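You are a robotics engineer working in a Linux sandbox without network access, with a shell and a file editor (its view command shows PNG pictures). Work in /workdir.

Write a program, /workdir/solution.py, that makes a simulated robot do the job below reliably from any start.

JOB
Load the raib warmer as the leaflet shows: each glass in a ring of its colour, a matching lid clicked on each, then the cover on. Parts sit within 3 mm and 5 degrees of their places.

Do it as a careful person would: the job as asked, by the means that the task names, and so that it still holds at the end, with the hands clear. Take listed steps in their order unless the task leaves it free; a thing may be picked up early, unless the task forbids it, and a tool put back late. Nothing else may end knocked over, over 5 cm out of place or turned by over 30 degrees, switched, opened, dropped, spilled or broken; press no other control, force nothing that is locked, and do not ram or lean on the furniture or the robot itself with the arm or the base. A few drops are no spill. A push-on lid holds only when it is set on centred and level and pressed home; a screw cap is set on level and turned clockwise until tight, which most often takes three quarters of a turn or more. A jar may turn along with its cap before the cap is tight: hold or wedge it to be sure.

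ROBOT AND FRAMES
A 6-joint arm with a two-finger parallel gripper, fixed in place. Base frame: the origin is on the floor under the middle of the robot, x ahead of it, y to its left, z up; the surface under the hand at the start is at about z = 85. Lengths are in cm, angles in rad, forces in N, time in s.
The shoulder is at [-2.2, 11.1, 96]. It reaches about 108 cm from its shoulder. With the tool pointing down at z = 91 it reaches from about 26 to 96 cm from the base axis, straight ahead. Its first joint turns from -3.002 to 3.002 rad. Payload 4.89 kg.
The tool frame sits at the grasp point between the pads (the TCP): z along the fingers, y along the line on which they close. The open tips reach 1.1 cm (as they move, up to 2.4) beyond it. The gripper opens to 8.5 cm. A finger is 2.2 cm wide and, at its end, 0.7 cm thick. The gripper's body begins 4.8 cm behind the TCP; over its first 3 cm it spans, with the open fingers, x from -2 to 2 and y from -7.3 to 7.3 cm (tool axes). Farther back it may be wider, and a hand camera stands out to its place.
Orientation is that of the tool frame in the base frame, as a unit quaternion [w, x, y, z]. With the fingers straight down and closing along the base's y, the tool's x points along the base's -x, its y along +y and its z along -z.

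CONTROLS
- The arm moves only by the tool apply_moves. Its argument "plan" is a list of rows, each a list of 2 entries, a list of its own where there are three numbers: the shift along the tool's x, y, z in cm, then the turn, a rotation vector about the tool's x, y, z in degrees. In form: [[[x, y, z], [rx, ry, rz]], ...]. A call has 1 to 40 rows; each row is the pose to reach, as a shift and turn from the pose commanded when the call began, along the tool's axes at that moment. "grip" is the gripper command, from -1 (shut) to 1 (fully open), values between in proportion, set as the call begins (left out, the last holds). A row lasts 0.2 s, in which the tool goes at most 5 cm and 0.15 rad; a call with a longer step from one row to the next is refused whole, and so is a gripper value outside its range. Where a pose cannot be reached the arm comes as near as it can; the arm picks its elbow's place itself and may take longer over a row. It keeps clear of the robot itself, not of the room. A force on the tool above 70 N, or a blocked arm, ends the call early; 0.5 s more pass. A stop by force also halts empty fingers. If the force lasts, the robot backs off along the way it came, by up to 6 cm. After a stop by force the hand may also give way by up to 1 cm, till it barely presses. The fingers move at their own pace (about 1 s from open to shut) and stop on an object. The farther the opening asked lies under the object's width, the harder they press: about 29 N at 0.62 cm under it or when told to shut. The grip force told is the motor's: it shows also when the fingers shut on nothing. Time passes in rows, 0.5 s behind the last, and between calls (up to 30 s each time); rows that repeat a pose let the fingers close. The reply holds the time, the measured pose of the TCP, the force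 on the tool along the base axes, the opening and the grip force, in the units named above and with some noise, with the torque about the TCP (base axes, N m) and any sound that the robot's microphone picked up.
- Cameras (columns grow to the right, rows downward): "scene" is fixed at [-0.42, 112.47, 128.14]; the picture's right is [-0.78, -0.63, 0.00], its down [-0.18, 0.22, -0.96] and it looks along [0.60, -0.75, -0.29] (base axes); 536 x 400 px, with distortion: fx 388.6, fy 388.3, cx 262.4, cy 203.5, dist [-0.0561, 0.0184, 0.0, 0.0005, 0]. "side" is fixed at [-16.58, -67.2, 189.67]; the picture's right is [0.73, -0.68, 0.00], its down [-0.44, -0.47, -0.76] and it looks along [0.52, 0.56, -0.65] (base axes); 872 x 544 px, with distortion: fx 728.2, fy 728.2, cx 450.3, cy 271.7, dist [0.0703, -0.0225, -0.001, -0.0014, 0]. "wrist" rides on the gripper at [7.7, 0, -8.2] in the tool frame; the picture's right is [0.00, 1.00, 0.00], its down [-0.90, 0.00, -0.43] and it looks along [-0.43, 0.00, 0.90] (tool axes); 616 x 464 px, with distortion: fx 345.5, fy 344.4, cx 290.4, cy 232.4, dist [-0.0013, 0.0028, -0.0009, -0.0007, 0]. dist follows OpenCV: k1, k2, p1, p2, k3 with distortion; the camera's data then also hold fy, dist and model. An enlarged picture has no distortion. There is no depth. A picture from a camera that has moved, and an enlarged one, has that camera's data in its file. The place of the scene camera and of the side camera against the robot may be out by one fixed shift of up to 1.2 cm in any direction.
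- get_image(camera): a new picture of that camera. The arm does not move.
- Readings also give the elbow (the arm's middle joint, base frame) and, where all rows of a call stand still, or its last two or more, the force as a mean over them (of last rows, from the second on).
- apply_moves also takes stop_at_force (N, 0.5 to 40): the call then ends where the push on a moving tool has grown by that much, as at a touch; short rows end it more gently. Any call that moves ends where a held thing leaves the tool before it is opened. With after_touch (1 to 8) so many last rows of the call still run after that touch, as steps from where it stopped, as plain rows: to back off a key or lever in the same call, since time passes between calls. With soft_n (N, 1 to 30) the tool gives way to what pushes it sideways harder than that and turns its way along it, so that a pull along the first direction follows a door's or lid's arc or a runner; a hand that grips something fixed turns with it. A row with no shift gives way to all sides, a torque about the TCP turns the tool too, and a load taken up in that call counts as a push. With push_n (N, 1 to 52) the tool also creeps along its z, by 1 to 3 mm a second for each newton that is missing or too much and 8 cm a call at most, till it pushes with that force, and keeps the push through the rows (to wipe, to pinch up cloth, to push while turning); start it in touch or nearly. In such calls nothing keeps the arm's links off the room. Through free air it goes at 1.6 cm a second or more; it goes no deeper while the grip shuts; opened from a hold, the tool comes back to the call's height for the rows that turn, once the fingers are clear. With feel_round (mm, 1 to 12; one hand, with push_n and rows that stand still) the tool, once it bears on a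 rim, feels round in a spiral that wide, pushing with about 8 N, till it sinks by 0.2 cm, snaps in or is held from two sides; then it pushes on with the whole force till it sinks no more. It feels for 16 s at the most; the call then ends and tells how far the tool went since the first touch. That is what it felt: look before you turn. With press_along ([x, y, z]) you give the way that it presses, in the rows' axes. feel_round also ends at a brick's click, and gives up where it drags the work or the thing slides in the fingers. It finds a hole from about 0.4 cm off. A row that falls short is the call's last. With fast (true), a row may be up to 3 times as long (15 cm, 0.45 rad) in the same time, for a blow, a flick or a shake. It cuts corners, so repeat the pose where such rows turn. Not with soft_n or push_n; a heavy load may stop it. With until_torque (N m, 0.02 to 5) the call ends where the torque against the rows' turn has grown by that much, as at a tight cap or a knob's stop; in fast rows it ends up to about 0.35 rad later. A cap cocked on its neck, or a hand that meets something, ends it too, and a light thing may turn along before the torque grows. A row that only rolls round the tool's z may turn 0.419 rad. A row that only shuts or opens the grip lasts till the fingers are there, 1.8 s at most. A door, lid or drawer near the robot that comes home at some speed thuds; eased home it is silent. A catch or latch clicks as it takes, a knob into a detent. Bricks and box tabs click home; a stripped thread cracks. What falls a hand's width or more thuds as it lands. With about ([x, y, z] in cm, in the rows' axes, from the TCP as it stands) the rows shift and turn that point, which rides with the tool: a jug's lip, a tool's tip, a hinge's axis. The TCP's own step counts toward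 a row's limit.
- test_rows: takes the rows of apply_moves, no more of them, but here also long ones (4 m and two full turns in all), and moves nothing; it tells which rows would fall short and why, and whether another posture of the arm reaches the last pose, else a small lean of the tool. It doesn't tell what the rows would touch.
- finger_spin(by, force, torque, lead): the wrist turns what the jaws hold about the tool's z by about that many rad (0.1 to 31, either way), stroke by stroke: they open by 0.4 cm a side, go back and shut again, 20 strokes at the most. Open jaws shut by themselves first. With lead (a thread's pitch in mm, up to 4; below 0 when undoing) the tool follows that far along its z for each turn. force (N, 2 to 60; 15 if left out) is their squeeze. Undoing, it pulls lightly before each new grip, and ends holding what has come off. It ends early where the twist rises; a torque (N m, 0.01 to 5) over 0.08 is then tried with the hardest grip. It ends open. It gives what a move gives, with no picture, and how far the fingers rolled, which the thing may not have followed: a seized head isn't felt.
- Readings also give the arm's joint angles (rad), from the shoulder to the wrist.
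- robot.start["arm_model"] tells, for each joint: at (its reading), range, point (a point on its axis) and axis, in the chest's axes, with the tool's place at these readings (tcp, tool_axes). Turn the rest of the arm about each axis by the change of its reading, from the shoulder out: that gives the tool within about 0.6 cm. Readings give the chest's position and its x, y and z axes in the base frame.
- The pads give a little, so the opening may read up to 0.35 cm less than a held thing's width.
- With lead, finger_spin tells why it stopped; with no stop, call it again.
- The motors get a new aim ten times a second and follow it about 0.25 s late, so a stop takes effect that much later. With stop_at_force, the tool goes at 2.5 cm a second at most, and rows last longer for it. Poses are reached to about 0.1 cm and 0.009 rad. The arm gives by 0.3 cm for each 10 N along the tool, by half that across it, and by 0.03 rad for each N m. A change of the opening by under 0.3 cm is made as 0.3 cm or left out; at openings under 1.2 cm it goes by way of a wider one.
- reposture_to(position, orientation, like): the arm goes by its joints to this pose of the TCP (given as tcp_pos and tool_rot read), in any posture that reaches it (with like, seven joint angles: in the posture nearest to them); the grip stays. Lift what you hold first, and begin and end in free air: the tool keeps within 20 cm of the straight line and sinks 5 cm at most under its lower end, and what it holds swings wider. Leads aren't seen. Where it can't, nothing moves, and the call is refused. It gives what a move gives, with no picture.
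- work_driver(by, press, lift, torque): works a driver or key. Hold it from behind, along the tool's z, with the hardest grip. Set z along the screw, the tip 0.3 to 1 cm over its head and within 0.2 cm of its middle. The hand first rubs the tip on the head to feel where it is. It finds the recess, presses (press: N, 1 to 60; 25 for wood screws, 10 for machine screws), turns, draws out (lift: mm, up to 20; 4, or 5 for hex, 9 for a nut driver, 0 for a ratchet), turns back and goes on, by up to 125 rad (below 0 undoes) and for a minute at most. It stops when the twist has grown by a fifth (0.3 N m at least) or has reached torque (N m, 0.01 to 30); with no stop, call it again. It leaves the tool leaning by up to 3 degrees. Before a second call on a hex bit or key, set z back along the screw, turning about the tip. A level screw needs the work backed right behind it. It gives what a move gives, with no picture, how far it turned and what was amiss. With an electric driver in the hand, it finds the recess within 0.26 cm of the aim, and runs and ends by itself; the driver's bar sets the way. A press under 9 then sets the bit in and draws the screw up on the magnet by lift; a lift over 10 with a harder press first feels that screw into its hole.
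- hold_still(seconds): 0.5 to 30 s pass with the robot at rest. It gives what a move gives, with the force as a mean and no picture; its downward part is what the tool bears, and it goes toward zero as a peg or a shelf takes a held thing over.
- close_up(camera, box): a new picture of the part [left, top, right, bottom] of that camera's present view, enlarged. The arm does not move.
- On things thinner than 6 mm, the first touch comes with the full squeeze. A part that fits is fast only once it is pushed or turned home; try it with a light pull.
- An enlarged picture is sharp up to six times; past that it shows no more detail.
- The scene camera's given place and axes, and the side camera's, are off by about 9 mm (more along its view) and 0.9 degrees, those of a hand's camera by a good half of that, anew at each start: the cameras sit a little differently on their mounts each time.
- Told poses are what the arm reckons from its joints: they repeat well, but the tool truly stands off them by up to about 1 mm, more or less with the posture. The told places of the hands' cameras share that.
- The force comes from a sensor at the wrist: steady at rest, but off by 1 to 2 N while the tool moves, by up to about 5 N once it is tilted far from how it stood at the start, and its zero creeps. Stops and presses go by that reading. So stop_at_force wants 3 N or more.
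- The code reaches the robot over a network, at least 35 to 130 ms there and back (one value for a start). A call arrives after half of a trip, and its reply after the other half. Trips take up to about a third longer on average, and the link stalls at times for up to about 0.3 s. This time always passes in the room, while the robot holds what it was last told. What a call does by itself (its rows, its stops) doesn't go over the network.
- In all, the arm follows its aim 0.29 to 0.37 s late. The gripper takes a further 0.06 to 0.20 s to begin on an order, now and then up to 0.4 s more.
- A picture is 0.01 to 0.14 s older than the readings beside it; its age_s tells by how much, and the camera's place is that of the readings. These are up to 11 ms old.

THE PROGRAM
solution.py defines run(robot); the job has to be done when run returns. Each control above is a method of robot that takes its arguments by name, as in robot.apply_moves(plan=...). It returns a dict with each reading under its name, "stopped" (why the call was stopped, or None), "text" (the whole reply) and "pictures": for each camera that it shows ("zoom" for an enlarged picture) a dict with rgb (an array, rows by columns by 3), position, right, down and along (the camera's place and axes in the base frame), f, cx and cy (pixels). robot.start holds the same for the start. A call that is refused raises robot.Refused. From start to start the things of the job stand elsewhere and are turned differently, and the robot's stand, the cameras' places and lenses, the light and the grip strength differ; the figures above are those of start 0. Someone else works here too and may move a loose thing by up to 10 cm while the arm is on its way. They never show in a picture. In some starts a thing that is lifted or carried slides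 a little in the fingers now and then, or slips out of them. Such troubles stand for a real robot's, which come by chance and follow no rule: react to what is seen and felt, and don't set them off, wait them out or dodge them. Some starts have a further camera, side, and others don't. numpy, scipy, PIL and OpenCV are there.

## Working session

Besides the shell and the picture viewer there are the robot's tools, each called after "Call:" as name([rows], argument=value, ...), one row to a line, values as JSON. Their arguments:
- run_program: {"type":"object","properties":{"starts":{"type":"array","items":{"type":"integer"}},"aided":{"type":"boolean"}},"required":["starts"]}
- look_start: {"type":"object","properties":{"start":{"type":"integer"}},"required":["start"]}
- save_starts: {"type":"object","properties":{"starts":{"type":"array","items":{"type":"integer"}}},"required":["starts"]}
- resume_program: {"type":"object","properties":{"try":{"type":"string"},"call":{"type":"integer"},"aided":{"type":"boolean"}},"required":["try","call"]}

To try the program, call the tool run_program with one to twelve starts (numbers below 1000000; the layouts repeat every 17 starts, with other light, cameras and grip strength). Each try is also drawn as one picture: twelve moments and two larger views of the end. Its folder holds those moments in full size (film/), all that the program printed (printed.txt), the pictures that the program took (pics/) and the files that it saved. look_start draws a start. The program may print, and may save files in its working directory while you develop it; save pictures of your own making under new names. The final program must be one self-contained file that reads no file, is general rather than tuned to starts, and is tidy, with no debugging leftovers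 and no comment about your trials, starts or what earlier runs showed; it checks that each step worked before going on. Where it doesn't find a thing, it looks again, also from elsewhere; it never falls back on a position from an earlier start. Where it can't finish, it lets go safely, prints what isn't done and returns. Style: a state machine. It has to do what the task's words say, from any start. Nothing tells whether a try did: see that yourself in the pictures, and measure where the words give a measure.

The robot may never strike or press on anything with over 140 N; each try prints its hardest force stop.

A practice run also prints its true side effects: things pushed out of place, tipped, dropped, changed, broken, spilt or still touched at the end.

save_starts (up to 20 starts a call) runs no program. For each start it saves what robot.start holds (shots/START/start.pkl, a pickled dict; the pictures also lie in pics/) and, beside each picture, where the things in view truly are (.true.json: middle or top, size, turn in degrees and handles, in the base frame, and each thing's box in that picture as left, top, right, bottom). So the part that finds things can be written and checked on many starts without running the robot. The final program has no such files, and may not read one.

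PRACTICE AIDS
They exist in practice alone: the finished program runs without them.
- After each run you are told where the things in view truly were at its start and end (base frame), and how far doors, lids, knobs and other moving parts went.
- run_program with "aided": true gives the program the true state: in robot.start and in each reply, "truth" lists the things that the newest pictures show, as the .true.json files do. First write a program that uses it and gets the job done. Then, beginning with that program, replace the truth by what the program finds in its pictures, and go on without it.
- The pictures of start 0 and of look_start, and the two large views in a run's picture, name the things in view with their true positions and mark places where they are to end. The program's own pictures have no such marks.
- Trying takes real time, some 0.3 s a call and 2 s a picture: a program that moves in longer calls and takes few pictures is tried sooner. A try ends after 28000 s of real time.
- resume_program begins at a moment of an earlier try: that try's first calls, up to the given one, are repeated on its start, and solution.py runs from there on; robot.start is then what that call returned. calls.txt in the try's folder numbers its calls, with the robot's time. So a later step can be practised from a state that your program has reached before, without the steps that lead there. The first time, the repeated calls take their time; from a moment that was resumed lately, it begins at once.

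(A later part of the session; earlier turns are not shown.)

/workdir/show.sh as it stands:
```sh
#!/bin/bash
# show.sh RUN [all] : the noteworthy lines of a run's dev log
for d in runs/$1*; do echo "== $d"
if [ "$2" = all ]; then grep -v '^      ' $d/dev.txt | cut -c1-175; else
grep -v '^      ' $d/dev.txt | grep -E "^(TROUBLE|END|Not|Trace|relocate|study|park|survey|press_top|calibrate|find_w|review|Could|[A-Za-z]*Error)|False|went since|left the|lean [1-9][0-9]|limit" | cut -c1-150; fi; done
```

```bash
cd /workdir && cat build.sh && wc -l src/*.py && cat src/g_job.py
```

```text
#!/bin/bash
# build.sh final | dev ['extra python']
cat src/[a-g]_*.py > solution.py
if [ "$1" != final ]; then cat dev.py >> solution.py; echo "$2" >> solution.py; fi
python3 -c "import ast;ast.parse(open('solution.py').read())" && wc -l solution.py
  143 src/a_geometry.py
   33 src/b_hand.py
  329 src/c_vision.py
  338 src/d_find.py
  138 src/e_arm.py
  118 src/f_plan.py
  622 src/g_job.py
 1721 total


# ---------------------------------------------------------------- the job

# The leaflet's order: white, pink, green, first the glasses and then the lids.
STEPS = [(kind, ring) for kind in ('glass', 'lid') for ring in (6, 1, 3, 5, 0, 2, 4)] + [('cover', 6)]
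MOST_TROUBLES, MOST_MOVES = 8, 8


def step_name(step):
    kind, ring = step
    return name_of(kind, ring_colour(ring))


class Job:
    """The state machine. Each state is a method that returns the next one, or raises Trouble.

    At first:        find_warmer, calibrate, survey
    For each part:   choose, (study), approach, grip, aim, set_in, (press_held, press_top), check
    To take it anew: park, when it is held unsuitably; relocate, when it is not where it was seen
    After a trouble: recover, then follow_warmer or relocate; give_up after too many at one step
    At last:         withdraw
    """

    def __init__(self, robot):
        self.robot, self.arm = robot, Arm(robot)
        self.mount = np.zeros(6)          # the camera's shift and turn from its told place
        self.warmer = self.ground = None
        self.loose = []                   # the parts that wait to be loaded
        self.done = []                    # the steps that are done and checked
        self.thing = None                 # the part being worked on
        self.hold = None                  # its pose in the tool frame, while it is held
        self.taken_at = None              # the tool's pose when it was taken
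        self.goal = None                  # where its foot is to go
        self.mishaps = []                 # the tool's poses at the troubles of this step
        self.doubted = []                 # parts of this step that were not where they had been seen
        self.surveys = self.moves = 0

    def run(self):
        state = self.find_warmer
        while state:
            try:
                state = state()
            except (Trouble, self.robot.Refused) as trouble:
                print(f'{step_name(self.step)}: {trouble}')
                self.mishaps.append(self.arm.pose)
                state = self.recover if len(self.mishaps) < MOST_TROUBLES else self.give_up
        for step in self.to_do:
            print(f'Not done: the {step_name(step)} is not in its place.')

    # What is known

    @property
    def to_do(self):
        return [step for step in STEPS if step not in self.done]

    @property
    def step(self):
        return (self.to_do + STEPS[-1:])[0]

    @property
    def safe_level(self):
        """The height over which the hand and what it holds meet none of the parts."""
        counter = self.ground.counter if self.ground else ROUGH_COUNTER
        return counter + BOARD_THICKNESS + SIZE['cover'][1] + HEADROOM + WARMER_FLOOR * (not self.to_do)

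    def seated(self, step):
        """The part of a step as it is to sit."""
        kind, ring = step
        foot = self.warmer.pose.apply(ring_centre(ring) + UP * LID_SEAT * (kind == 'lid'))
        return Thing(kind, Pose(foot, np.eye(3)), '' if kind == 'cover' else ring_colour(ring))

    def held(self):
        """The held part, where it is now."""
        return replace(self.thing, pose=self.arm.pose @ self.hold)

    def set_hold(self, thing):
        """Notes how the part sits between the pads. They keep a glass's or a lid's axis along them."""
        axis = unit(thing.pose.axis @ self.arm.pose.axes * [1, thing.kind == 'cover', 1])
        self.hold = Pose(self.arm.pose.local(thing.middle) - axis * SIZE[thing.kind][1] / 2, frame_along(axis))

    def holding(self):
        return self.hold is not None and abs(self.arm.gap - GRIP_WIDTH[self.thing.kind]) < 0.5

    @property
    def loaded(self):
        """The warmer and the parts in it."""
        return [self.warmer, *map(self.seated, self.done)]

    def planner(self, things=None):
        return Planner(self.arm, self.ground, things or self.loaded + self.loose, GRIP_WIDTH[self.thing.kind] + 1.2)

    def effort(self, tool):
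        """A cost for leaning the tool, for turning it from how it stands, and for doing again what went wrong."""
        again = sum(np.linalg.norm(tool.axes - other.axes) < 0.7 and flat_distance(tool.position, other.position) < 6
                    for other in self.mishaps)
        return angle_between(tool.axis, -UP) + 0.1 * np.linalg.norm(tool.axes - self.arm.pose.axes) + 0.6 * again

    # Moving and looking

    def shape(self):
        """Points of the hand and of what it holds, in the tool frame."""
        points = [box_points(box, 4.0) for box in hand_boxes(self.arm.gap)]
        if self.hold:
            rim = rim_points(replace(self.thing, pose=self.hold))
            points += [rim, rim - SLIDE[self.thing.kind] * self.hold.axis]
        return np.vstack(points)

    def behind(self, tool):
        """How far the hand would reach into the room behind the board."""
        return max(self.ground.behind(tool.apply(self.shape())), 0.0) if self.ground else 0.0

    def raised(self, tool):
        """The tool pose at the height at which it passes over everything."""
        return tool.shifted(UP * (self.safe_level - tool.apply(self.shape())[:, 2].min()))

    def lift_to_pass(self, points, margin):
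        """How far points have to rise to pass over the things within the margin, and over all unknown ground."""
        floor = np.where(self.ground.surveyed(points), self.ground.counter + BOARD_THICKNESS + 2.5, self.safe_level)
        for thing in self.loaded + self.loose:
            rim = rim_points(thing)
            radius = max(flat_distance(point, thing.middle) for point in rim)
            near = np.hypot(*(points - thing.middle)[:, :2].T) < radius + margin
            floor[near] = np.maximum(floor[near], rim[:, 2].max() + HEADROOM)
        return (floor - points[:, 2]).max()

    def over_things(self, poses):
        """The poses at heights that pass over things. A part is carried low if the places of all others are known."""
        if not self.hold or len(self.loose) + 1 < len(self.to_do):
            heights = [max(self.raised(pose).position[2], pose.position[2]) for pose in poses]
        else:
            lifts = [max(self.lift_to_pass(pose.apply(self.shape()), 4.0),
                         self.lift_to_pass(self.arm.links(pose) - UP * LINK_RADIUS, 4.0 + LINK_RADIUS))
                     for pose in poses]
            heights = maximum_filter1d([pose.position[2] + lift for pose, lift in zip(poses, lifts)], 3)
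        return [self.arm.within_reach(Pose(at_height(pose.position, z), pose.axes)) for pose, z in zip(poses, heights)]

    def travel(self, goal):
        """Goes up, across and down to the goal. It keeps out of the room behind the board while it can."""
        arm, goal = self.arm, self.arm.within_reach(goal)
        way = self.over_things(list(arm.way_to(goal)))
        if max(map(self.behind, way)) < 1 or (flat_distance(goal.position, arm.pose.position) < 3
                                              and np.linalg.norm(goal.axes - arm.pose.axes) < 0.5):
            return arm.move(*way, goal)
        across = [pose.shifted(-self.behind(pose) * self.ground.board.axes[:, 1]) for pose in way]
        way = self.over_things([way[0], *across, way[-1]])
        arm.move(*way[:-1])
        arm.move(way[-1], goal, warily=self.behind(goal) > 1)

    def look(self):
        picture = self.arm.picture()
        return View(picture, self.mount, self.arm.pose, self.arm.gap)

    def look_at(self, target, distance, roll=0.0, lean=0.0, slant=0.23):
        """A view of the target, whose line of sight makes the slant with the tool.

        The roll and the lean are counted from the way away from the robot. The tool leans
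        farther if its reach or the things behind the board ask for it.
        """
        outward = bearing(target - self.arm.shoulder)
        for more in np.arange(0, 0.9, 0.1):
            axes = turn(-(lean + more) * heading(outward + np.pi / 2)) @ turn(UP * (outward + roll)) @ DOWN
            sight = axes @ [-np.sin(slant), 0.0, np.cos(slant)]
            tool = Pose(target - axes @ CAMERA - distance * sight, axes)
            tool = tool.shifted(sight / sight[2] * max(self.raised(tool).position[2] - tool.position[2], 0))
            if self.arm.posture(tool)[1] < SHORTEST_REACH or (self.arm.reaches(tool) and not self.behind(tool)):
                break
        self.travel(tool)
        return self.look()

    def track_warmer(self, views):
        """Brings the warmer's place up to date. False if it is not about where it was."""
        if self.step[0] == 'cover':
            marks = replace(self.warmer, kind='loaded')
        else:
            marks, views = self.warmer, [view.without(map(self.seated, self.done)) for view in views]
        marks = best_fit(marks, views, freedoms(SIDEWAYS * 0.5, [UP * 0.03]), freedoms(SIDEWAYS * 0.5))
        if marks.support > 0.45:
            self.warmer = replace(marks, kind='warmer')
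        return marks.support > 0.45

    def measure_hold(self, view):
        """Corrects where the camera sees the part in the fingers, between which it may slide and tip."""
        x, y, z = self.arm.pose.axes.T
        slides = np.outer(np.arange(0.5, 1.6 + SLIDE[self.thing.kind], 0.5), UP)
        if self.thing.kind == 'cover':
            tips, tries = [y * 0.08, x * 0.03], freedoms([x * 0.4, y * 0.3, *slides], [y * 0.04, x * 0.04])
        else:
            tips, tries = [y * 0.08], freedoms([x * 0.4, *slides], [y * 0.2])
        thing = best_fit(self.held(), [view], freedoms([x * 0.15, y * 0.17, z * 0.25], tips), tries, enough=0.93)
        if thing.support > SEEN:
            self.set_hold(thing)
        if thing.kind != 'cover':
            view.hide(rim_points(self.held()))

    def placings(self, pose):
        """The tool poses that put the held part at this pose, turned any way about the upright through its middle."""
        middle = replace(self.thing, pose=pose).middle
        for spin in np.radians(np.arange(0, 360, 5)):
            tool = Pose(middle, turn(UP * spin)) @ pose.shifted(-middle) @ self.hold.inverse()
            yield tool, self.effort(tool)

    def levelled(self, foot):
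        """The tool pose, turned as little as may be, that has the held part upright with its foot there."""
        axis = self.held().pose.axis
        axes = turn(unit(np.cross(axis, UP)) * angle_between(axis, UP)) @ self.arm.pose.axes
        return Pose(foot - axes @ self.hold.position, axes)

    def let_go(self):
        """Opens just enough, rises clear, and only then opens wide."""
        self.arm.set_gap(GRIP_WIDTH[self.thing.kind] + 1.1)
        self.hold = None
        self.arm.move(self.arm.within_reach(self.raised(self.arm.pose)))
        self.arm.set_gap(FULL_GAP)

    # The states, each with what it alone needs

    def find_warmer(self):
        """Looks over the counter, place after place, until the rings show."""
        for reach, angle in product((66, 50), np.radians([15, 45, 75, -15, -45, -75])):
            place = at_height(self.arm.shoulder + reach * heading(angle), ROUGH_COUNTER)
            self.warmer = spot_warmer(self.look_at(place, 44), ROUGH_COUNTER)
            if self.warmer:
                return self.calibrate
        raise Trouble('the warmer was not found')

    def follow_warmer(self):
        """Looks whether the warmer is where it was, and else for it round that place."""
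        def shows():
            return self.track_warmer([self.look_at(self.warmer.top, 30, roll) for roll in (-1.0, 1.0)])

        before = self.warmer
        if not shows():
            turned = [replace(before, pose=before.pose @ Pose(np.zeros(3), turn(UP * yaw)))
                      for yaw in np.radians(np.arange(-28, 29, 4))]
            self.warmer = scan(self.look_at(before.top, 44), turned, 12)[0]
            if not shows():
                self.warmer = before
        return self.aim if self.hold else self.survey

    def calibrate(self):
        """Finds the camera's mount and the warmer's exact place from views all round it."""
        top, aside = self.warmer.top, 17 * heading(bearing(self.warmer.top - self.arm.shoulder) + np.pi / 2)
        views = [self.look_at(*how) for how in ((top - aside, 42), (top, 26, -1.5, 0.3), (top, 25, -0.6, -0.15),
                                                (top, 32, 0.0, 0.35), (top, 25, 0.6, -0.15), (top, 26, 1.5, 0.3),
                                                (top + aside, 42))]
        sightings = {view: spot_warmer(view, ROUGH_COUNTER) for view in views}
        spotted = {view: view.project(ring_tops(warmer.pose)) for view, warmer in sightings.items() if warmer}
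        if len(spotted) < 4:
            raise Trouble('the warmer does not show from enough sides')
        fits = [calibrate(views, spotted, self.warmer.pose, ahead) for ahead in (0.0, 1.5, 3.0)]
        mount, self.warmer = max(fits, key=lambda pair: pair[1].support)
        if self.warmer.support < LIKELY:
            raise Trouble('the views of the warmer do not agree')
        self.mount = mount
        self.ground = Ground(self.warmer, counter_colour(views))
        for view in views:
            view.set_mount(mount)
            self.ground.add(view)
        self.ground.fit_board()
        return self.survey

    def survey(self):
        """Looks along the board, each time from other places, and lists what is still to be loaded."""
        ground, views = self.ground, []
        half = max(ground.board_half[0], 45) + 6
        sides = ((-18, 2), (10, -8), (-30, -2), (16, -14))[self.surveys % 4]
        roll = (0.0, 0.5, -0.5)[self.surveys % 3]
        self.surveys += 1
        middle = ground.board.position if self.surveys > 1 else at_height(self.warmer.pose.position, ground.counter)
        middle = middle - ground.board.local(middle)[1] * ground.board.axes[:, 1]
        for index, along in enumerate(np.linspace(-half, half, 12)):
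            target = middle + ground.board.axes @ [along, sides[index % 2], 0]
            square = bearing(ground.board.axes[:, 1]) - bearing(target - self.arm.shoulder)
            views.append(self.look_at(target, 40, square + roll))
            ground.add(views[-1])
        ground.fit_board()
        missing = self.take_stock(views, lambda place: ground.off_board(place) < 28)
        return self.survey if missing and self.surveys == 1 else self.choose

    def seen_again(self, thing):
        """Whether the part is just a loaded part or a ring, taken for a part at another height."""
        rings = [Thing('lid', Pose(self.warmer.pose.apply(ring_centre(ring)), np.eye(3)), ring_colour(ring))
< truncated lines 297-335 >
...rue)):
            lacking = missing - Counter(thing.name for thing in known + found if thing.support > LIKELY)
            found = distinct(found + find_things(views, self.ground, lacking, covered, self.possible, *elsewhere))
        sure = [thing for thing in found if thing.support > SURE]
        former = [thing for thing in self.loose if thing not in self.doubted]
        self.loose = []
        for thing in sure + known + found + former:
            if missing[thing.name] and all(np.linalg.norm(thing.middle - other.middle) > 2 for other in self.loose):
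                missing[thing.name] -= 1
                self.loose.append(thing)
        return +missing

    def relocate(self):
        """Looks for the part round the place where it was last."""
        self.moves += 1
        if self.moves > MOST_MOVES:
            raise Trouble('it is not where it was seen')
        place = at_height(self.thing.middle, self.ground.counter)
        self.doubted.append(self.thing)
        self.arm.set_gap(FULL_GAP)
        views = [self.look_at(place, 38, roll) for roll in (-1.0, 0.0, 1.0)]
        missing = self.take_stock(views, lambda point: flat_distance(point, place) < 20)
        return self.survey if self.thing.name in missing or self.moves == MOST_MOVES // 2 else self.choose

    def choose(self):
        """Picks a part for the step, or else the loose part that is in its way."""
        choices = [thing for thing in self.loose if thing.name == step_name(self.step)]
        if not choices:
            self.doubted = []
            raise Trouble('it was not found')
        self.thing = min(choices, key=lambda thing: thing.tilt - thing.support)
        crowded = self.best_grasp(self.loaded + self.loose)[1]
        if crowded > 0.6:
            tool, shortfall = self.best_grasp(self.loaded)
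            if shortfall < min(crowded - 0.5, MOST_SHORTFALL):
                self.thing = max(self.loose, key=lambda thing: self.planner([thing]).shortfall(tool))
        on_edge = self.thing.kind == 'lid' and self.ground.near_edge(self.thing.middle, SIZE['lid'][0])
        return self.study if self.thing.tilt > 0 or on_edge else self.approach

    def study(self):
        """Looks from near by at a part that may be tilted, turned over or on its side."""
        views = [self.look_at(self.thing.middle, 22, roll, slant=0.58) for roll in (-2.3, -1.0, 1.5)]
        seen = refine_both_ways(self.thing, views, self.ground)
        if not seen.support > SEEN:
            return self.relocate
        self.thing.pose, self.thing.studied = seen.pose, True
        return self.approach

    def still_there(self, view):
        """Corrects the part's place by a view. False if the part does not show there, or shows another colour."""
        thing = self.thing
        seen = best_fit(thing, [view], freedoms([*SIDEWAYS * 0.5, UP * 0.02]), freedoms(SIDEWAYS * 0.3))
        if seen.support < SEEN:
            return False
        thing.pose, thing.views = seen.pose, thing.views and thing.views + [view]
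        return not thing.views or paint_of(thing, thing.views, self.ground.white)[0] == thing.colour

    def approach(self):
        """Brings the hand over the part, and makes sure of its place, its colour and which side is up."""
        thing = self.thing
        self.travel(self.choose_grasp().shifted(UP * HOVER))
        view = self.look()
        if not self.still_there(view):
            return self.relocate
        if not thing.studied and thing.tilt == 0 and right_way_round(thing, [view]) is not thing:
            thing.pose = thing.turned_over().pose
            return self.study
        return self.grip

    def best_grasp(self, things):
        """The grasp that has room among the things and leaves the least to do, and its shortfall."""
        (straight, *limits), axis = PITCHES[self.thing.kind], self.thing.pose.axis

        def cost(tool):
            pitch = angle_between(tool.axis, -axis)
            if pitch > np.pi / 2 and axis @ tool.axes[:, 0] < 0:
                pitch += 0.5  # turning the part upright would bring the camera under the hand
            regrasps = (pitch > straight) + (2.5 + 0.4 * self.moves) * sum(pitch > limit for limit in limits)
            return self.effort(tool) + 1.5 * min(pitch, straight) + regrasps

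        return self.planner(things).best((tool, cost(tool)) for tool in grasps(self.thing))

    def choose_grasp(self):
        tool, shortfall = self.best_grasp(self.loaded + self.loose)
        if shortfall > MOST_SHORTFALL:
            raise Trouble('the hand has no room to take it')
        return tool

    def grip(self):
        """Lowers the open fingers round the part, looks once more, shuts them and lifts."""
        arm, thing, tool = self.arm, self.thing, self.choose_grasp()
        if np.linalg.norm(tool.axes - arm.pose.axes) > 0.3:
            self.travel(tool.shifted(UP * HOVER))
        arm.set_gap(GRIP_WIDTH[thing.kind] + 1.3)
        arm.move(arm.within_reach(tool.shifted(UP * (HOVER - 1))))
        if arm.feel_down(tool, 4, 0.6):
            arm.rise(0.25)
        aimed_at = thing.middle
        if (arm.pose.position[2] > tool.position[2] + 0.7 or not self.still_there(self.look())
                or flat_distance(thing.middle, aimed_at) > 0.5):
            arm.move(arm.within_reach(self.raised(arm.pose)))
            return self.relocate
        arm.set_gap(0)
        self.set_hold(thing)
        self.hold.position[1] = 0.0  # the pads centre the part
        if not self.holding():
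            raise Trouble(f'the fingers closed to {arm.gap} cm')
        self.loose.remove(thing)
        self.taken_at = arm.pose
        arm.rise(4)
        return self.aim

    def aim(self):
        """Carries the part to beside its place, and measures both in one picture."""
        kind, ring = self.step
        tool, shortfall = self.planner().best(self.placings(self.seated(self.step).pose))
        if (self.thing.name != step_name(self.step) or shortfall > 0.6
                or angle_between(self.hold.axis, -UP) > PITCHES[kind][0] + 0.05):
            return self.park
        self.travel(self.raised(tool).shifted(-4 * (kind != 'cover') * unit(at_height(tool.axes[:, 0], 0))))
        if not self.holding():
            raise Trouble('it has left the fingers')
        view = self.look()
        self.measure_hold(view)
        if kind == 'lid':
            glass = best_fit(self.seated(('glass', ring)), [view], freedoms([*SIDEWAYS * 0.3, UP * 0.03]),
                             freedoms(SIDEWAYS * 0.25))
            if not glass.support > SEEN:
                raise Trouble('its glass is not where it was')
            self.goal = at_height(glass.top, self.seated(self.step).pose.position[2])
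        elif self.track_warmer([view]):
            self.goal = self.seated(self.step).pose.position
        else:
            raise Trouble('the warmer is not where it was')
        return self.set_in

    def set_in(self):
        """Lowers the part until it bears, and checks by the depth that it went in."""
        arm, kind = self.arm, self.step[0]
        tool = self.levelled(self.goal)
        arm.move(self.raised(tool))
        depth = {'glass': 1.3, 'lid': 0.7, 'cover': 0.8}[kind]
        arm.clicked = False
        if not arm.feel_down(tool.shifted(-UP * 0.7), 6, depth + 1.0):
            raise Trouble('it met nothing where it should bear')
        if self.holding() and self.held().pose.position[2] > self.goal[2] + 0.5 * depth:
            arm.feel_round(9)
        if not self.holding():
            raise Trouble('it has left the fingers')
        if self.held().pose.position[2] > self.goal[2] + 0.6 * depth:
            raise Trouble('it bears on the rim')
        if kind == 'lid':
            return self.press_held
        self.let_go()
        return self.check

    def press_held(self):
        """Presses the lid home while the fingers hold it level."""
        arm = self.arm
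        if not arm.clicked and angle_between(arm.pose.axis, -UP) < 0.2:
            arm.feel_down(arm.pose.shifted(-UP * 1.5), 22, 1.5)
            arm.move(self.levelled(self.goal + UP * 0.1))
        self.let_go()
        return self.check if arm.clicked else self.press_top

    def press_top(self):
        """Presses the lid home with the shut fingertips."""
        arm, lid = self.arm, self.inspect()
        arm.set_gap(0)
        top = at_height(lid.top, self.seated(self.step).top[2])
        leans = np.outer([0.0, -0.15, -0.3], heading(bearing(top - arm.shoulder) + np.pi / 2))
        turns = [turn(lean) @ turn(UP * spin) @ DOWN for lean in leans for spin in np.radians(np.arange(0, 360, 10))]
        poses = [Pose(top - tip_reach(0) * axes[:, 2], axes) for axes in turns]
        tool = min(poses, key=lambda pose: (not arm.reaches(pose), self.effort(pose)))
        self.travel(tool.shifted(UP * 1.2))
        arm.feel_down(tool.shifted(-UP * 2.0), 32, 2.4)
        arm.move(self.raised(tool))
        arm.set_gap(FULL_GAP)
        if not arm.clicked:
            raise Trouble('it did not click')
        return self.check

    def inspect(self):
        """The step's part, as seen in its place from one of three sides."""
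        seat = self.seated(self.step)
        outward = bearing(seat.top - self.arm.shoulder)
        roll = np.clip((bearing(-self.arm.pose.axes[:, 0]) - outward + np.pi) % (2 * np.pi) - np.pi, -2.4, 2.4)
        ways = freedoms([*SIDEWAYS * 0.5, UP * 0.3], SIDEWAYS * (0.1 if seat.kind == 'lid' else 0.02))
        for side in (0.0, 1.2, 2.4):
            view = self.look_at(seat.top, 20, roll - np.copysign(side, roll))
            seen = best_fit(seat, [view], ways, freedoms(SIDEWAYS * 0.3))
            off = seen.top - seat.top
            if seen.support > SEEN and np.hypot(off[0], off[1]) < 0.45 and abs(off[2]) < 0.5 and seen.tilt < 0.12:
                return seen
        raise Trouble('it does not sit in its place')

    def check(self):
        """Counts the step as done once its part is seen to sit right."""
        self.inspect()
        self.done.append(self.step)
        self.mishaps, self.doubted, self.moves, self.arm.clicked = [], [], 0, False
        return self.choose if self.to_do else self.withdraw

    def free_spots(self):
        """Bare places on the counter in front of the board, the best first.

        A part of this step is best set down near where it was, and one that was in the way far from there.
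        Near the board, toward its ends and near the robot, the hand has less room to take it again.
        """
        ground, radius, spots = self.ground, SIZE[self.thing.kind][0], []
        farther = -0.05 if self.thing.name == step_name(self.step) else 0.15
        for along, ahead in product(np.arange(-45, 46, 7.5), (14, 9)):
            spot = ground.board.apply(np.array([along, -ground.board_half[1] - ahead, 0]))
            room = min(flat_distance(spot, thing.middle) - SIZE[thing.kind][0] for thing in [self.warmer, *self.loose])
            way, reach = flat_distance(spot, self.taken_at.position), flat_distance(spot, self.arm.shoulder)
            cramped = 0.4 * max(abs(along) - ground.board_half[0] + 25, 0) + 0.8 * (14 - ahead) + max(42 - reach, 0)
            if ground.bare(spot, radius + 3) and room > radius + 1.5 and 37 < reach < 80:
                spots.append((min(room - radius, 12) + farther * way - 2 * (way < 5) - cramped, spot))
        return [spot for _, spot in sorted(spots, key=lambda pair: -pair[0])]

    def parking(self):
        """The tool pose that puts the held part on a free spot, as upright as may be.

        A part on its side is laid across the arm's line, where the hand can lean toward its top.
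        """
        planner, kind, spots = self.planner(), self.thing.kind, self.free_spots()
        for tilt in PARKINGS[kind]:
            for spot in spots:
                outward = heading(bearing(spot - self.arm.shoulder))
                poses = [resting(kind, spot, np.radians(side)) for side in {tilt, -tilt}]
                options = [(tool, cost + 2 * abs((tool @ self.hold).axis @ outward))
                           for pose in poses for tool, cost in self.placings(pose) if tool.axis[2] < 0]
                tool, shortfall = planner.best(options)
                if shortfall < 0.3:
                    return tool
        return self.taken_at

    def set_down(self):
        """Sets the held part down on a free spot, or where it was taken, and lets go."""
        self.travel(self.parking().shifted(UP * 4))
        self.measure_hold(self.look())
        tool = self.parking()
        self.travel(tool.shifted(UP * 4))
        if not (self.arm.feel_down(tool.shifted(-UP), 4, 1.8) and self.holding()):
            raise Trouble('it was not set down')
        self.thing = replace(self.held(), views=[], support=1.0, studied=False)
        self.let_go()

    def park(self):
        """Sets the part down, to take it anew in a better way or at its turn."""
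        self.moves += 1
        if self.moves > MOST_MOVES:
            raise Trouble('it cannot be taken so that it fits its place')
        self.set_down()
        thing = self.thing
        if thing.tilt < 0.2:
            thing.pose = Pose(at_height(thing.middle, self.ground.level(thing.middle)), np.eye(3))
        elif thing.kind == 'lid' and abs(thing.tilt - np.pi / 2) > 0.3:
            return self.relocate
        self.loose.append(thing)
        return self.survey if self.mishaps else self.choose

    def recover(self):
        """Gets clear, and looks anew. A lid that has clicked is left on its glass."""
        arm = self.arm
        dropped = self.hold and not self.holding()
        if dropped:
            self.thing = self.held()
        if dropped or arm.clicked:
            self.hold = None
        if not self.hold:
            arm.set_gap(max(arm.gap, 6.0))
        if self.raised(arm.pose).position[2] > arm.pose.position[2]:
            arm.follow([arm.within_reach(self.raised(arm.pose))])
        if self.hold:
            return self.follow_warmer if len(self.mishaps) % 2 else self.park
        arm.set_gap(FULL_GAP)
        if arm.clicked:
            return self.check
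        if dropped:
            return self.relocate
        return self.follow_warmer if self.ground else self.find_warmer

    def give_up(self):
        """Puts down what the hand holds, on a free spot or else right where it is, and gets clear."""
        with suppress(Trouble, self.robot.Refused):
            if self.holding():
                self.set_down()
        with suppress(Trouble, self.robot.Refused):
            if self.holding():
                self.arm.feel_down(self.arm.pose.shifted(UP * (self.ground.counter - 1 - self.held().lowest)), 4, 2.0)
                self.let_go()
            self.withdraw()

    def withdraw(self):
        """Takes the hand clear."""
        self.arm.move(self.arm.within_reach(self.raised(self.arm.pose).shifted(UP * 10)))


def run(robot):
    Job(robot).run()
```

```bash
cd /workdir && ./show.sh 029 | sed -n '100,260p' | grep -v '^grip\|^study' ; ls runs/029_start227; grep -n -i 'click\|press_held\|press_top' runs/029_start227/dev.txt | cut -c1-220 | head -40
```

```text
find_warmer [0] 0.1s 
calibrate [2] 2.0s [-0.28 -0.35 -0.02] [-0.43 -0.11  0.51] s0.83 err [-0.17 -0.02  0.02] tilt 0/0
survey [16] 7.8s 
   ~ 135 [ 70.56 -12.58  97.04] F [1.0, 0.1, 1.1] gap 0.07 ['heard: thud', 'stopped in row 7: the held thing left the tool; the commande']
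TROUBLE in aim call 135 the arm was stopped (stopped in row 7: the held thing left the tool; the commanded pose is now the measured one)
green glass: the arm was stopped (stopped in row 7: the held thing left the tool; the commanded pose is now the measured one)
relocate [138] 3.3s 
press_top [197] 0.1s 
press_top [221] 0.1s 
press_top [275] 0.1s 
press_top [301] 0.0s 
park [328] 0.5s tilt 0 lean 53
press_top [355] 0.1s 
   ~ 385 [75.06 23.01 97.11] F [-1.3, 1.6, 9.5] gap 4.99 ['the tool went since the first touch: [-0.01, -0.14, -0.04]']
END done 15 calls 410 clock 792.0
== runs/029_start216
find_warmer [0] 0.1s 
calibrate [2] 2.2s [ 0.18 -0.13 -0.82] [-0.23  0.42  0.21] s0.84 err [-0.   -0.08  0.02] tilt 0/0
survey [16] 10.2s 
park [110] 0.6s tilt 90 lean 15
park [134] 0.5s tilt 0 lean 50
press_top [249] 0.1s 
   ~ 351 [69.94 12.88 97.22] F [0.6, 3.5, 9.0] gap 5.04 ['the tool went since the first touch: [-0.25, -0.16, -0.13]']
END done 15 calls 376 clock 683.7
== runs/029_start223
find_warmer [0] 0.1s 
calibrate [2] 2.0s [ 0.32 -0.43  0.62] [ 0.34 -0.25 -0.29] s0.82 err [ 0.05 -0.02  0.07] tilt 0/0
survey [16] 7.5s 
park [163] 0.7s tilt 90 lean 14
park [187] 0.4s tilt 0 lean 49
   ~ 267 [70.38  9.67 97.29] F [0.6, -1.2, 6.7] gap 5.02 ['the tool went since the first touch: [-0.26, -0.06, -0.61]']
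press_top [373] 0.1s 
END done 15 calls 401 clock 753.5
== runs/029_start224
find_warmer [0] 0.1s 
calibrate [2] 2.0s [-0.38 -0.39  0.83] [-0.01 -0.12 -0.15] s0.86 err [0.08 0.03 0.04] tilt 0/0
survey [16] 6.4s 
   there False s0.13 moved [0. 0. 0.] err [-2.75  4.65  0.04] tilt 0/0
relocate [112] 1.9s 
press_top [187] 0.1s 
park [204] 0.4s tilt 0 lean 0
press_top [227] 0.1s 
press_top [273] 0.0s 
press_top [318] 0.1s 
END done 15 calls 365 clock 653.3
== runs/029_start225
find_warmer [0] 0.1s 
calibrate [2] 2.2s [-0.22 -0.22 -0.52] [-0.09  0.18 -0.3 ] s0.83 err [0.04 0.1  0.  ] tilt 0/0
survey [16] 11.1s 
   there False s0.15 moved [0. 0. 0.] err [ 2.8  -1.01  0.  ] tilt 0/0
relocate [81] 3.9s 
   ~ 96 [77.25  9.07 95.28] F [-0.3, -1.2, 0.5] gap 2.56 ['stopped in row 2: the held thing left the tool; the commande']
TROUBLE in grip call 96 the arm was stopped (stopped in row 2: the held thing left the tool; the commanded pose is now the measured one)
pink glass: the arm was stopped (stopped in row 2: the held thing left the tool; the commanded pose is now the measured one)
relocate [99] 7.8s 
   ~ 208 [69.12 26.54 97.45] F [0.3, -1.0, 9.7] gap 5.0 ['the tool went since the first touch: [0.0, 0.01, -0.02]']
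park [271] 0.7s tilt 0 lean 61
press_top [335] 0.1s 
END done 15 calls 383 clock 712.6
== runs/029_start226
find_warmer [0] 0.1s 
calibrate [2] 2.0s [ 0.35 -0.11  0.22] [-0.36 -0.9   0.05] s0.87 err [-0.14  0.11  0.07] tilt 0/0
survey [16] 6.3s 
press_top [248] 0.0s 
   ~ 291 [49.7  47.88 97.31] F [4.1, 1.4, 7.3] gap 5.05 ['the tool went since the first touch: [-0.08, -0.07, -0.29]']
press_top [296] 0.0s 
END done 15 calls 352 clock 656.1
== runs/029_start227
find_warmer [0] 0.1s 
calibrate [2] 2.1s [-0.27 -0.08 -0.76] [-0.1  -0.27 -0.21] s0.83 err [0.12 0.08 0.11] tilt 0/0
survey [16] 12.9s 
   there False s0.19 moved [0. 0. 0.] err [5.49 4.49 0.11] tilt 0/0
relocate [81] 5.2s 
park [123] 0.4s tilt 0 lean 48
park [201] 0.7s tilt 90 lean 16
park [225] 0.4s tilt 0 lean 50
press_top [274] 0.1s 
park [291] 0.3s tilt 0 lean 0
   ~ 338 [69.21 19.68 97.14] F [1.9, -3.8, 10.1] gap 5.0 ['the tool went since the first touch: [-0.2, -0.04, -0.07]']
   ~ 359 [74.9  29.83 97.35] F [1.7, 2.6, 8.2] gap 5.04 ['the tool went since the first touch: [-0.19, -0.12, -0.31]']
press_top [364] 0.1s 
press_top [396] 0.1s 
press_top [450] 0.1s 
END done 15 calls 477 clock 965.2
calls.txt
dev.txt
film
film.png
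log.pkl
pics
printed.txt
snaps.pkl
solution.py
165:press_held [271] 0.0s 
168:press_top [274] 0.1s 
191:press_held [310] 0.0s 
206:press_held [338] 0.0s 
221:press_held [359] 0.0s 
224:press_top [364] 0.1s 
237:press_held [393] 0.0s 
240:press_top [396] 0.1s 
254:press_held [425] 0.0s 
268:press_held [445] 0.0s 
271:press_top [450] 0.1s 
```

```bash
cd /workdir && cat src/a_geometry.py src/b_hand.py src/e_arm.py src/f_plan.py
```

```text
"""Loads the raib warmer: the glasses into their rings, a lid clicked on each, then the cover.

Everything is found with the hand's camera, whose mount is first calibrated on the warmer's
rings. A state machine then fetches, sets and checks one part after another in the leaflet's
order. Lengths are in cm, angles in rad, forces in N.
"""
import copy
import re
from collections import Counter
from contextlib import suppress
from dataclasses import dataclass, field, replace
from itertools import product

import cv2
import numpy as np
from scipy.ndimage import maximum_filter1d
from scipy.spatial.transform import Rotation

# The parts' radii and heights, counted from a part's foot. 'loaded' is the warmer with all its glasses and lids.
SIZE = {'glass': (2.3, 6.2), 'lid': (2.5, 1.3), 'cover': (10.95, 10.1), 'warmer': (11.6, 4.6), 'loaded': (11.6, 9.9)}
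KNOB_RADIUS, DOME_HEIGHT = 1.7, 7.6
WARMER_FLOOR, WARMER_RIM = 3.2, 4.0
RING_PITCH, RING_RADIUS, RING_TOP = 6.92, 2.77, 4.5
LID_SEAT, HOLLOW_RADIUS = 5.4, 2.07
BOARD_THICKNESS = 1.2
ROUGH_COUNTER = 85.0

UP = np.array([0.0, 0.0, 1.0])
DOWN = np.diag([-1.0, 1.0, -1.0])


# ---------------------------------------------------------------- geometry

def unit(v):
    return v / max(np.linalg.norm(v), 1e-9)


def turn(vector):
    """The rotation matrix of a rotation vector."""
    return cv2.Rodrigues(np.asarray(vector, float))[0]


def heading(angle):
    return np.array([np.cos(angle), np.sin(angle), 0.0])


def bearing(v):
    return float(np.arctan2(v[1], v[0]))


def angle_between(a, b):
    return float(np.arccos(np.clip(unit(a) @ unit(b), -1, 1)))


def flat_distance(a, b):
    return float(np.hypot(a[0] - b[0], a[1] - b[1]))


def at_height(point, z):
    return np.array([point[0], point[1], z])


def circle(radius, height, count):
    """Points spread evenly round the z axis."""
    return np.array([at_height(radius * heading(angle), height) for angle in np.arange(count) * 2 * np.pi / count])


def frame_along(axis):
    """A right-handed frame whose third column is the axis."""
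    x = unit(np.cross([0.0, 1.0, 0.0] if abs(axis[1]) < 0.9 else [1.0, 0.0, 0.0], axis))
    return np.column_stack([x, np.cross(axis, x), axis])


@dataclass
class Pose:
    """A frame: its origin, and its axes as the columns of a matrix."""
    position: np.ndarray
    axes: np.ndarray

    def apply(self, points):
        return points @ self.axes.T + self.position

    def local(self, points):
        return (points - self.position) @ self.axes

    def __matmul__(self, other):
        return Pose(self.apply(other.position), self.axes @ other.axes)

    def inverse(self):
        return Pose(-self.position @ self.axes, self.axes.T)

    def shifted(self, by):
        return Pose(self.position + by, self.axes)

    @property
    def axis(self):
        return self.axes[:, 2]


def name_of(kind, colour):
    return f'{colour} {kind}' if kind in ('glass', 'lid') else kind


@dataclass(eq=False)
class Thing:
    """A part, with the views that showed it and the share of its outline that they bore out.

    Its pose has the origin in the middle of its foot and z toward its top.
    """
    kind: str
    pose: Pose
    colour: str = ''
    views: list = field(default_factory=list)
    support: float = 0.0
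    studied: bool = False

    @property
    def name(self):
        return name_of(self.kind, self.colour)

    @property
    def middle(self):
        return self.pose.apply(UP * SIZE[self.kind][1] / 2)

    @property
    def top(self):
        return self.pose.apply(UP * SIZE[self.kind][1])

    @property
    def tilt(self):
        return angle_between(self.pose.axis, UP)

    @property
    def lying(self):
        return 1.0 < self.tilt < 2.2

    @property
    def lowest(self):
        radius, height = SIZE[self.kind]
        return self.middle[2] - radius * np.sin(self.tilt) - height / 2 * abs(np.cos(self.tilt))

    def turned_over(self):
        return replace(self, pose=Pose(self.top, self.pose.axes * [1, -1, -1]))


# ---------------------------------------------------------------- the hand's shape

FULL_GAP = 8.5
CAMERA = np.array([7.7, 0.0, -8.2])
FINGER_BOXES = 6


def tip_reach(gap):
    """How far the fingertips reach beyond the TCP at this opening."""
    return float(np.interp(gap, [2.5, 4.71, 5.53, 6.84, 8.5], [2.38, 2.13, 2.0, 1.67, 1.07]))


def hand_boxes(gap):
    """Boxes in the tool frame that enclose the hand: the fingers', the palm's, and those farther back."""
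    tip, inner = tip_reach(gap), gap / 2
    finger = [((-1.1, 1.1), (inner, inner + 0.8), (tip - 1.0, tip)),
              ((-1.1, 1.1), (inner, inner + 1.4), (tip - 3.8, tip - 1.0)),
              ((-1.5, 1.5), (inner, inner + 3.2), (tip - 5.8, tip - 3.8))]
    mirrored = [(x, (-y[1], -y[0]), z) for x, y, z in finger]
    width = max(inner + 3.2, 6.9)
    return finger + mirrored + [((-2.0, 2.0), (-width, width), (-9.8, tip - 5.8)),
                                ((-3.9, 3.9), (-4.3, 4.3), (-16.0, -6.6)),
                                ((-5.6, -3.9), (-1.8, 1.8), (-12.0, -7.6)),
                                ((3.9, 9.6), (-2.4, 2.4), (-12.5, -7.2))]


def box_points(box, spacing):
    """Points on the surface of a box."""
    lines = [np.linspace(low, high, max(2, int(np.ceil((high - low) / spacing)) + 1)) for low, high in box]
    grid = np.stack(np.meshgrid(*lines), -1).reshape(-1, 3)
    return grid[np.any((grid == grid.min(0)) | (grid == grid.max(0)), axis=1)]


# ---------------------------------------------------------------- the arm

UPPER_ARM, FOREARM, SIDE_OFFSET, WRIST_LINK, TOOL_LENGTH = 42.5, 39.2, 13.3, 10.0, 24.2
SHORTEST_REACH, LONGEST_REACH, ROLL_LIMIT = 22.5, 80.6, 2.98
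LINK_RADIUS = 4.5
ROWS_A_CALL = 22


class Trouble(Exception):
    """A step did not go as it should."""


class Arm:
    """Moves the tool, and knows which poses the arm reaches with its elbow up."""

    def __init__(self, robot):
        self.robot = robot
        self.shoulder = np.array(robot.start['chest position'], float) + robot.start['arm_model']['point'][0]
        self.clicked = False
        self.take(robot.start)
        self.tool_from_camera = told_pose(robot.start['pictures']['wrist']).inverse() @ self.pose

    def take(self, reply):
        """Notes a reply's readings, and whether a click was heard."""
        w, x, y, z = reply['tool_rot']
        self.pose = Pose(np.array(reply['tcp_pos'], float), Rotation.from_quat([x, y, z, w]).as_matrix())
        self.gap = reply['finger_gap']
        self.reply = reply
        self.clicked |= any(re.match('heard.*(snap|click)', line) for line in reply['text'].splitlines())

    def posture(self, pose):
        """First joint, distance and height of the forearm's end, and the wrist's pitch, swing and roll."""
        wrist = pose.position - TOOL_LENGTH * pose.axis - self.shoulder
        swivel = bearing(wrist) - np.arcsin(min(SIDE_OFFSET / np.hypot(wrist[0], wrist[1]), 1.0))
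        ahead, left = heading(swivel), heading(swivel + np.pi / 2)
        link = unit(np.cross(pose.axis, left))
        end = wrist - WRIST_LINK * link
        roll = np.arctan2(pose.axes[:, 0] @ np.cross(link, pose.axis), -pose.axes[:, 0] @ link)
        return np.array([swivel, end @ ahead, end[2], np.arctan2(link[2], link @ ahead),
                         angle_between(pose.axis, left), roll])

    def pose_of(self, posture):
        """The inverse of posture."""
        swivel, distance, height, pitch, swing, roll = posture
        ahead, left = heading(swivel), heading(swivel + np.pi / 2)
        link = np.cos(pitch) * ahead + np.sin(pitch) * UP
        axis = np.cos(swing) * left + np.sin(swing) * np.cross(left, link)
        x = np.sin(roll) * np.cross(link, axis) - np.cos(roll) * link
        wrist = self.shoulder + distance * ahead + height * UP + SIDE_OFFSET * left + WRIST_LINK * link
        return Pose(wrist + TOOL_LENGTH * axis, np.column_stack([x, np.cross(axis, x), axis]))

    def reaches(self, pose):
        _, distance, height, _, swing, roll = self.posture(pose)
        return (distance > SHORTEST_REACH and np.hypot(distance, height) < LONGEST_REACH and abs(roll) < ROLL_LIMIT
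                and abs(swing - np.pi / 2) < 1.15)

    def within_reach(self, pose):
        """The pose, moved toward the robot or away from it as far as the arm's length asks."""
        swivel, distance, height = self.posture(pose)[:3]
        farthest = np.sqrt((LONGEST_REACH + 0.3) ** 2 - height ** 2)
        return pose.shifted((np.clip(distance, SHORTEST_REACH - 0.3, farthest) - distance) * heading(swivel))

    def links(self, pose):
        """Centres of balls that fill the wrist and the forearm."""
        swivel, distance, height, pitch = self.posture(pose)[:4]
        ahead, left = heading(swivel), heading(swivel + np.pi / 2)
        link = np.cos(pitch) * ahead + np.sin(pitch) * UP
        span = np.hypot(distance, height)
        rise = np.arctan2(height, distance) + np.arccos(
            np.clip((span ** 2 + UPPER_ARM ** 2 - FOREARM ** 2) / (2 * span * UPPER_ARM), -1, 1))
        elbow = self.shoulder + UPPER_ARM * (np.cos(rise) * ahead + np.sin(rise) * UP)
        end = self.shoulder + distance * ahead + height * UP
        corner = end + SIDE_OFFSET * left
        return np.vstack([np.linspace(elbow, end, 10), np.linspace(end - 3 * left, corner, 5),
                          np.linspace(corner - 3 * link, corner + WRIST_LINK * link, 4),
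                          np.linspace(corner + WRIST_LINK * link, pose.position - 16 * pose.axis, 3)])

    def follow(self, poses, **options):
        """Goes through the poses, with the rows cut to length. True if nothing stopped the tool."""
        path = [self.pose]
        for pose in poses:
            step = path[-1].inverse() @ pose
            spin = Rotation.from_matrix(step.axes).as_rotvec()
            count = int(max(np.linalg.norm(step.position) / 4.2, np.linalg.norm(spin) / 0.13)) + 1
            path += [path[-1] @ Pose(step.position * share, turn(spin * share))
                     for share in np.arange(1, count + 1) / count]
        for first in range(1, len(path), ROWS_A_CALL):
            stretch = path[first:first + ROWS_A_CALL]
            steps = [self.pose.inverse() @ pose for pose in stretch]
            plan = [[step.position.tolist(), Rotation.from_matrix(step.axes).as_rotvec(degrees=True).tolist()]
                    for step in steps]
            self.take(self.robot.apply_moves(plan=plan, **options))
            if self.reply['stopped']:
                return False
            if np.linalg.norm(stretch[-1].position - self.pose.position) > 3:
                raise Trouble('the arm fell short of its way')
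        return True

    def move(self, *poses, warily=False):
        """Goes through free air and comes to rest; warily, it stops at a light touch."""
        if not self.follow([*poses, poses[-1]], **({'stop_at_force': 7} if warily else {})):
            raise Trouble(f"the arm was stopped ({self.reply['stopped']})")

    def rise(self, by):
        self.move(self.within_reach(self.pose.shifted(UP * by)))

    def feel_down(self, pose, force, gently):
        """Lowers the tool to the pose, the last cm of the way gently. True if it met something."""
        gently = min(gently, self.pose.position[2] - pose.position[2])
        heights = np.linspace(gently, 0, int(np.clip(gently / 0.15, 1, 17)) + 1)
        return not self.follow([pose.shifted(UP * height) for height in heights], stop_at_force=force)

    def feel_round(self, force):
        """Feels round for the opening on whose rim the held part bears, and pushes it in."""
        self.take(self.robot.apply_moves(plan=[[[0, 0, 0], [0, 0, 0]]] * 2, push_n=force, feel_round=4,
                                         press_along=(-UP @ self.pose.axes).tolist()))

    def way_to(self, goal):
        """Poses along the straight line to the goal, on which the wrist's joints turn evenly."""
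        first, last = self.posture(self.pose), self.posture(goal)
        way = goal.position - self.pose.position
        count = int(max(np.linalg.norm(way) / 3.5, np.abs(last - first)[3:].sum() / 0.11))
        for share in np.linspace(0, 1, count + 2):
            position = self.pose.position + share * way
            posture = first + share * (last - first)
            posture[0] = self.posture(Pose(position, self.pose_of(posture).axes))[0]
            yield Pose(position, self.pose_of(posture).axes)

    def picture(self):
        """A picture of the hand's camera, whose place also tells where the tool has settled."""
        picture = self.robot.get_image(camera='wrist')['pictures']['wrist']
        self.pose = told_pose(picture) @ self.tool_from_camera
        return picture

    def set_gap(self, gap):
        self.take(self.robot.apply_moves(plan=[[[0, 0, 0], [0, 0, 0]]], grip=min(2 * gap / FULL_GAP - 1, 1.0)))


# ---------------------------------------------------------------- where the hand fits

GRIP_WIDTH = {'glass': 4.6, 'lid': 5.0, 'cover': 3.4}
HOVER, HEADROOM = 7.5, 1.7
# How much lower than it was taken a part may come to hang if it slides in the fingers, beyond the headroom.
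SLIDE = {'glass': 1.2, 'lid': 0.0, 'cover': 0.0}
MOST_LEAN, MOST_SHORTFALL = 1.16, 1.5
# The greatest angles between the tool and a part's axis at which the part can go straight into its
# place, at which it can be set down to end upright, and at which it can be set on its side.
PITCHES = {'glass': (0.45, 0.9), 'lid': (0.75, 1.9, 2.5), 'cover': (0.45, 0.7)}
# The tilts in degrees at which a part may be set down, the best first. From up to 55 a lid tips onto its foot.
PARKINGS = {'glass': (0, 90), 'lid': (0, 25, 45, 55, 92, 180), 'cover': (0,)}


def hand_points(gap):
    """Points on the fingers, and on the rest of the hand."""
    boxes = hand_boxes(gap)
    return (np.vstack([box_points(box, 0.8) for box in boxes[:FINGER_BOXES]]),
            np.vstack([box_points(box, 1.8) for box in boxes[FINGER_BOXES:]]))


def drums(kind):
    """The radii and heights of the cylinders that make up a part."""
    radius, height = SIZE[kind]
    return [(radius, DOME_HEIGHT), (KNOB_RADIUS, height)] if kind == 'cover' else [(radius, height)]


def solids(things):
    """The things as cylinders: rows of foot, axis, radius and height."""
    return np.array([[*thing.pose.position, *thing.pose.axis, *size] for thing in things for size in drums(thing.kind)])


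def rim_points(thing):
    """Points round the foot and the top of a thing."""
    rims = [circle(radius, z, 16) for radius, height in drums(thing.kind) for z in (0, height)]
    return thing.pose.apply(np.vstack(rims))


def gap_to(points, cylinders):
    """The least distance from the points to the cylinders; below zero inside one."""
    offsets = points[:, None] - cylinders[:, :3]
    along = np.einsum('pcx,cx->pc', offsets, cylinders[:, 3:6])
    out = np.sqrt(np.abs(np.einsum('pcx,pcx->pc', offsets, offsets) - along ** 2)) - cylinders[:, 6]
    over = np.abs(along - cylinders[:, 7] / 2) - cylinders[:, 7] / 2
    return np.where((out > 0) & (over > 0), np.hypot(out, over), np.maximum(out, over)).min()


def grasps(thing):
    """Tool poses that take the thing across its axis, the fingers closing on a level line."""
    thing = thing.turned_over() if thing.pose.axis[2] < -0.7 else thing
    axis = thing.pose.axis
    level = unit(np.cross(UP, axis)) if thing.tilt > 0.03 else unit(np.cross(axis, [1.0, 0.0, 0.0]))
    base = Pose(thing.pose.position, np.column_stack([np.cross(level, axis), level, axis]))
    tip = tip_reach(GRIP_WIDTH[thing.kind])
    for pitch in np.radians(np.arange(-150, 151, 5)):
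        axes = turn([0, pitch, 0]) @ DOWN
        if thing.kind == 'lid' and thing.tilt < 0.8:
            position = -axes @ [np.clip(-1.2 * pitch, -0.6, 0.6), 0, tip - 0.55]
            position[2] = 0.2 + tip * np.cos(pitch) + 1.1 * abs(np.sin(pitch))
        else:
            height = {'glass': 4.25 - 0.4 * abs(pitch), 'lid': 0.65, 'cover': 9.3 + 0.5 * abs(pitch)}[thing.kind]
            position = UP * height - axes[:, 2] * (tip - 1.2)
        for spin in np.radians(np.arange(0, 360, 10)):
            tool = base @ Pose(np.zeros(3), turn(UP * spin)) @ Pose(position, axes)
            if abs(tool.axes[2, 1]) < 0.2 and angle_between(tool.axis, -UP) < MOST_LEAN:
                yield tool


def resting(kind, spot, tilt):
    """The pose of a part that touches the level of the spot, over it, tipped about the y axis."""
    radius, height = SIZE[kind]
    axes = turn([0.0, tilt, 0.0])
    middle = spot + UP * (radius * abs(np.sin(tilt)) + height / 2 * abs(np.cos(tilt)))
    return Pose(middle - axes[:, 2] * height / 2, axes)


class Planner:
    """Chooses among tool poses the one that is in reach and keeps the hand and the arm clearest."""

    def __init__(self, arm, ground, things, gap):
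        self.arm, self.ground = arm, ground
        self.cylinders = solids(things)
        self.fingers, self.body = hand_points(gap)

    def over_ground(self, points):
        """The least distance from the points to the counter and the board."""
        height = points[:, 2] - self.ground.counter
        return np.minimum(height, np.maximum(self.ground.off_board(points), height - BOARD_THICKNESS)).min()

    def shortfall(self, tool):
        """By how much the hand and the arm come nearer to something than they should."""
        fingers, body, links = tool.apply(self.fingers), tool.apply(self.body), self.arm.links(tool)
        room = [gap_to(fingers, self.cylinders) - 0.5, self.over_ground(fingers) - 0.2,
                gap_to(body, self.cylinders) - 1.0, self.over_ground(body) - 1.0,
                gap_to(links, self.cylinders) - LINK_RADIUS - 1.0, self.over_ground(links) - LINK_RADIUS - 1.0]
        return -sum(min(gap, 0) for gap in room)

    def overhang(self, tool):
        """How much farther than the work the hand reaches behind the board or past its ends, toward other things."""
        points = tool.apply(np.vstack([self.fingers, self.body]))
        local, work = self.ground.board.local(points), self.ground.board.local(tool.position)
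        past_ends = np.abs(local[:, 0]) - max(self.ground.board_half[0], abs(work[0]) + 2) - 0.3 * local[:, 2]
        return max(self.ground.behind(points) - max(self.ground.behind(tool.position) + 3.5, 0), past_ends.max(), 0)

    def best(self, options):
        """Of pairs of tool pose and cost, the best pose and its shortfall."""
        least, choice = np.inf, (None, np.inf)
        for tool, cost in sorted(options, key=lambda option: option[1]):
            if cost >= least:
                break
            if self.arm.reaches(tool) and self.arm.reaches(tool.shifted(UP * 4)):
                shortfall = self.shortfall(tool)
                cost += 4 * shortfall + 0.4 * self.overhang(tool) + 0.1 * abs(self.arm.posture(tool)[5])
                if cost < least:
                    least, choice = cost, (tool, shortfall)
        return choice
```

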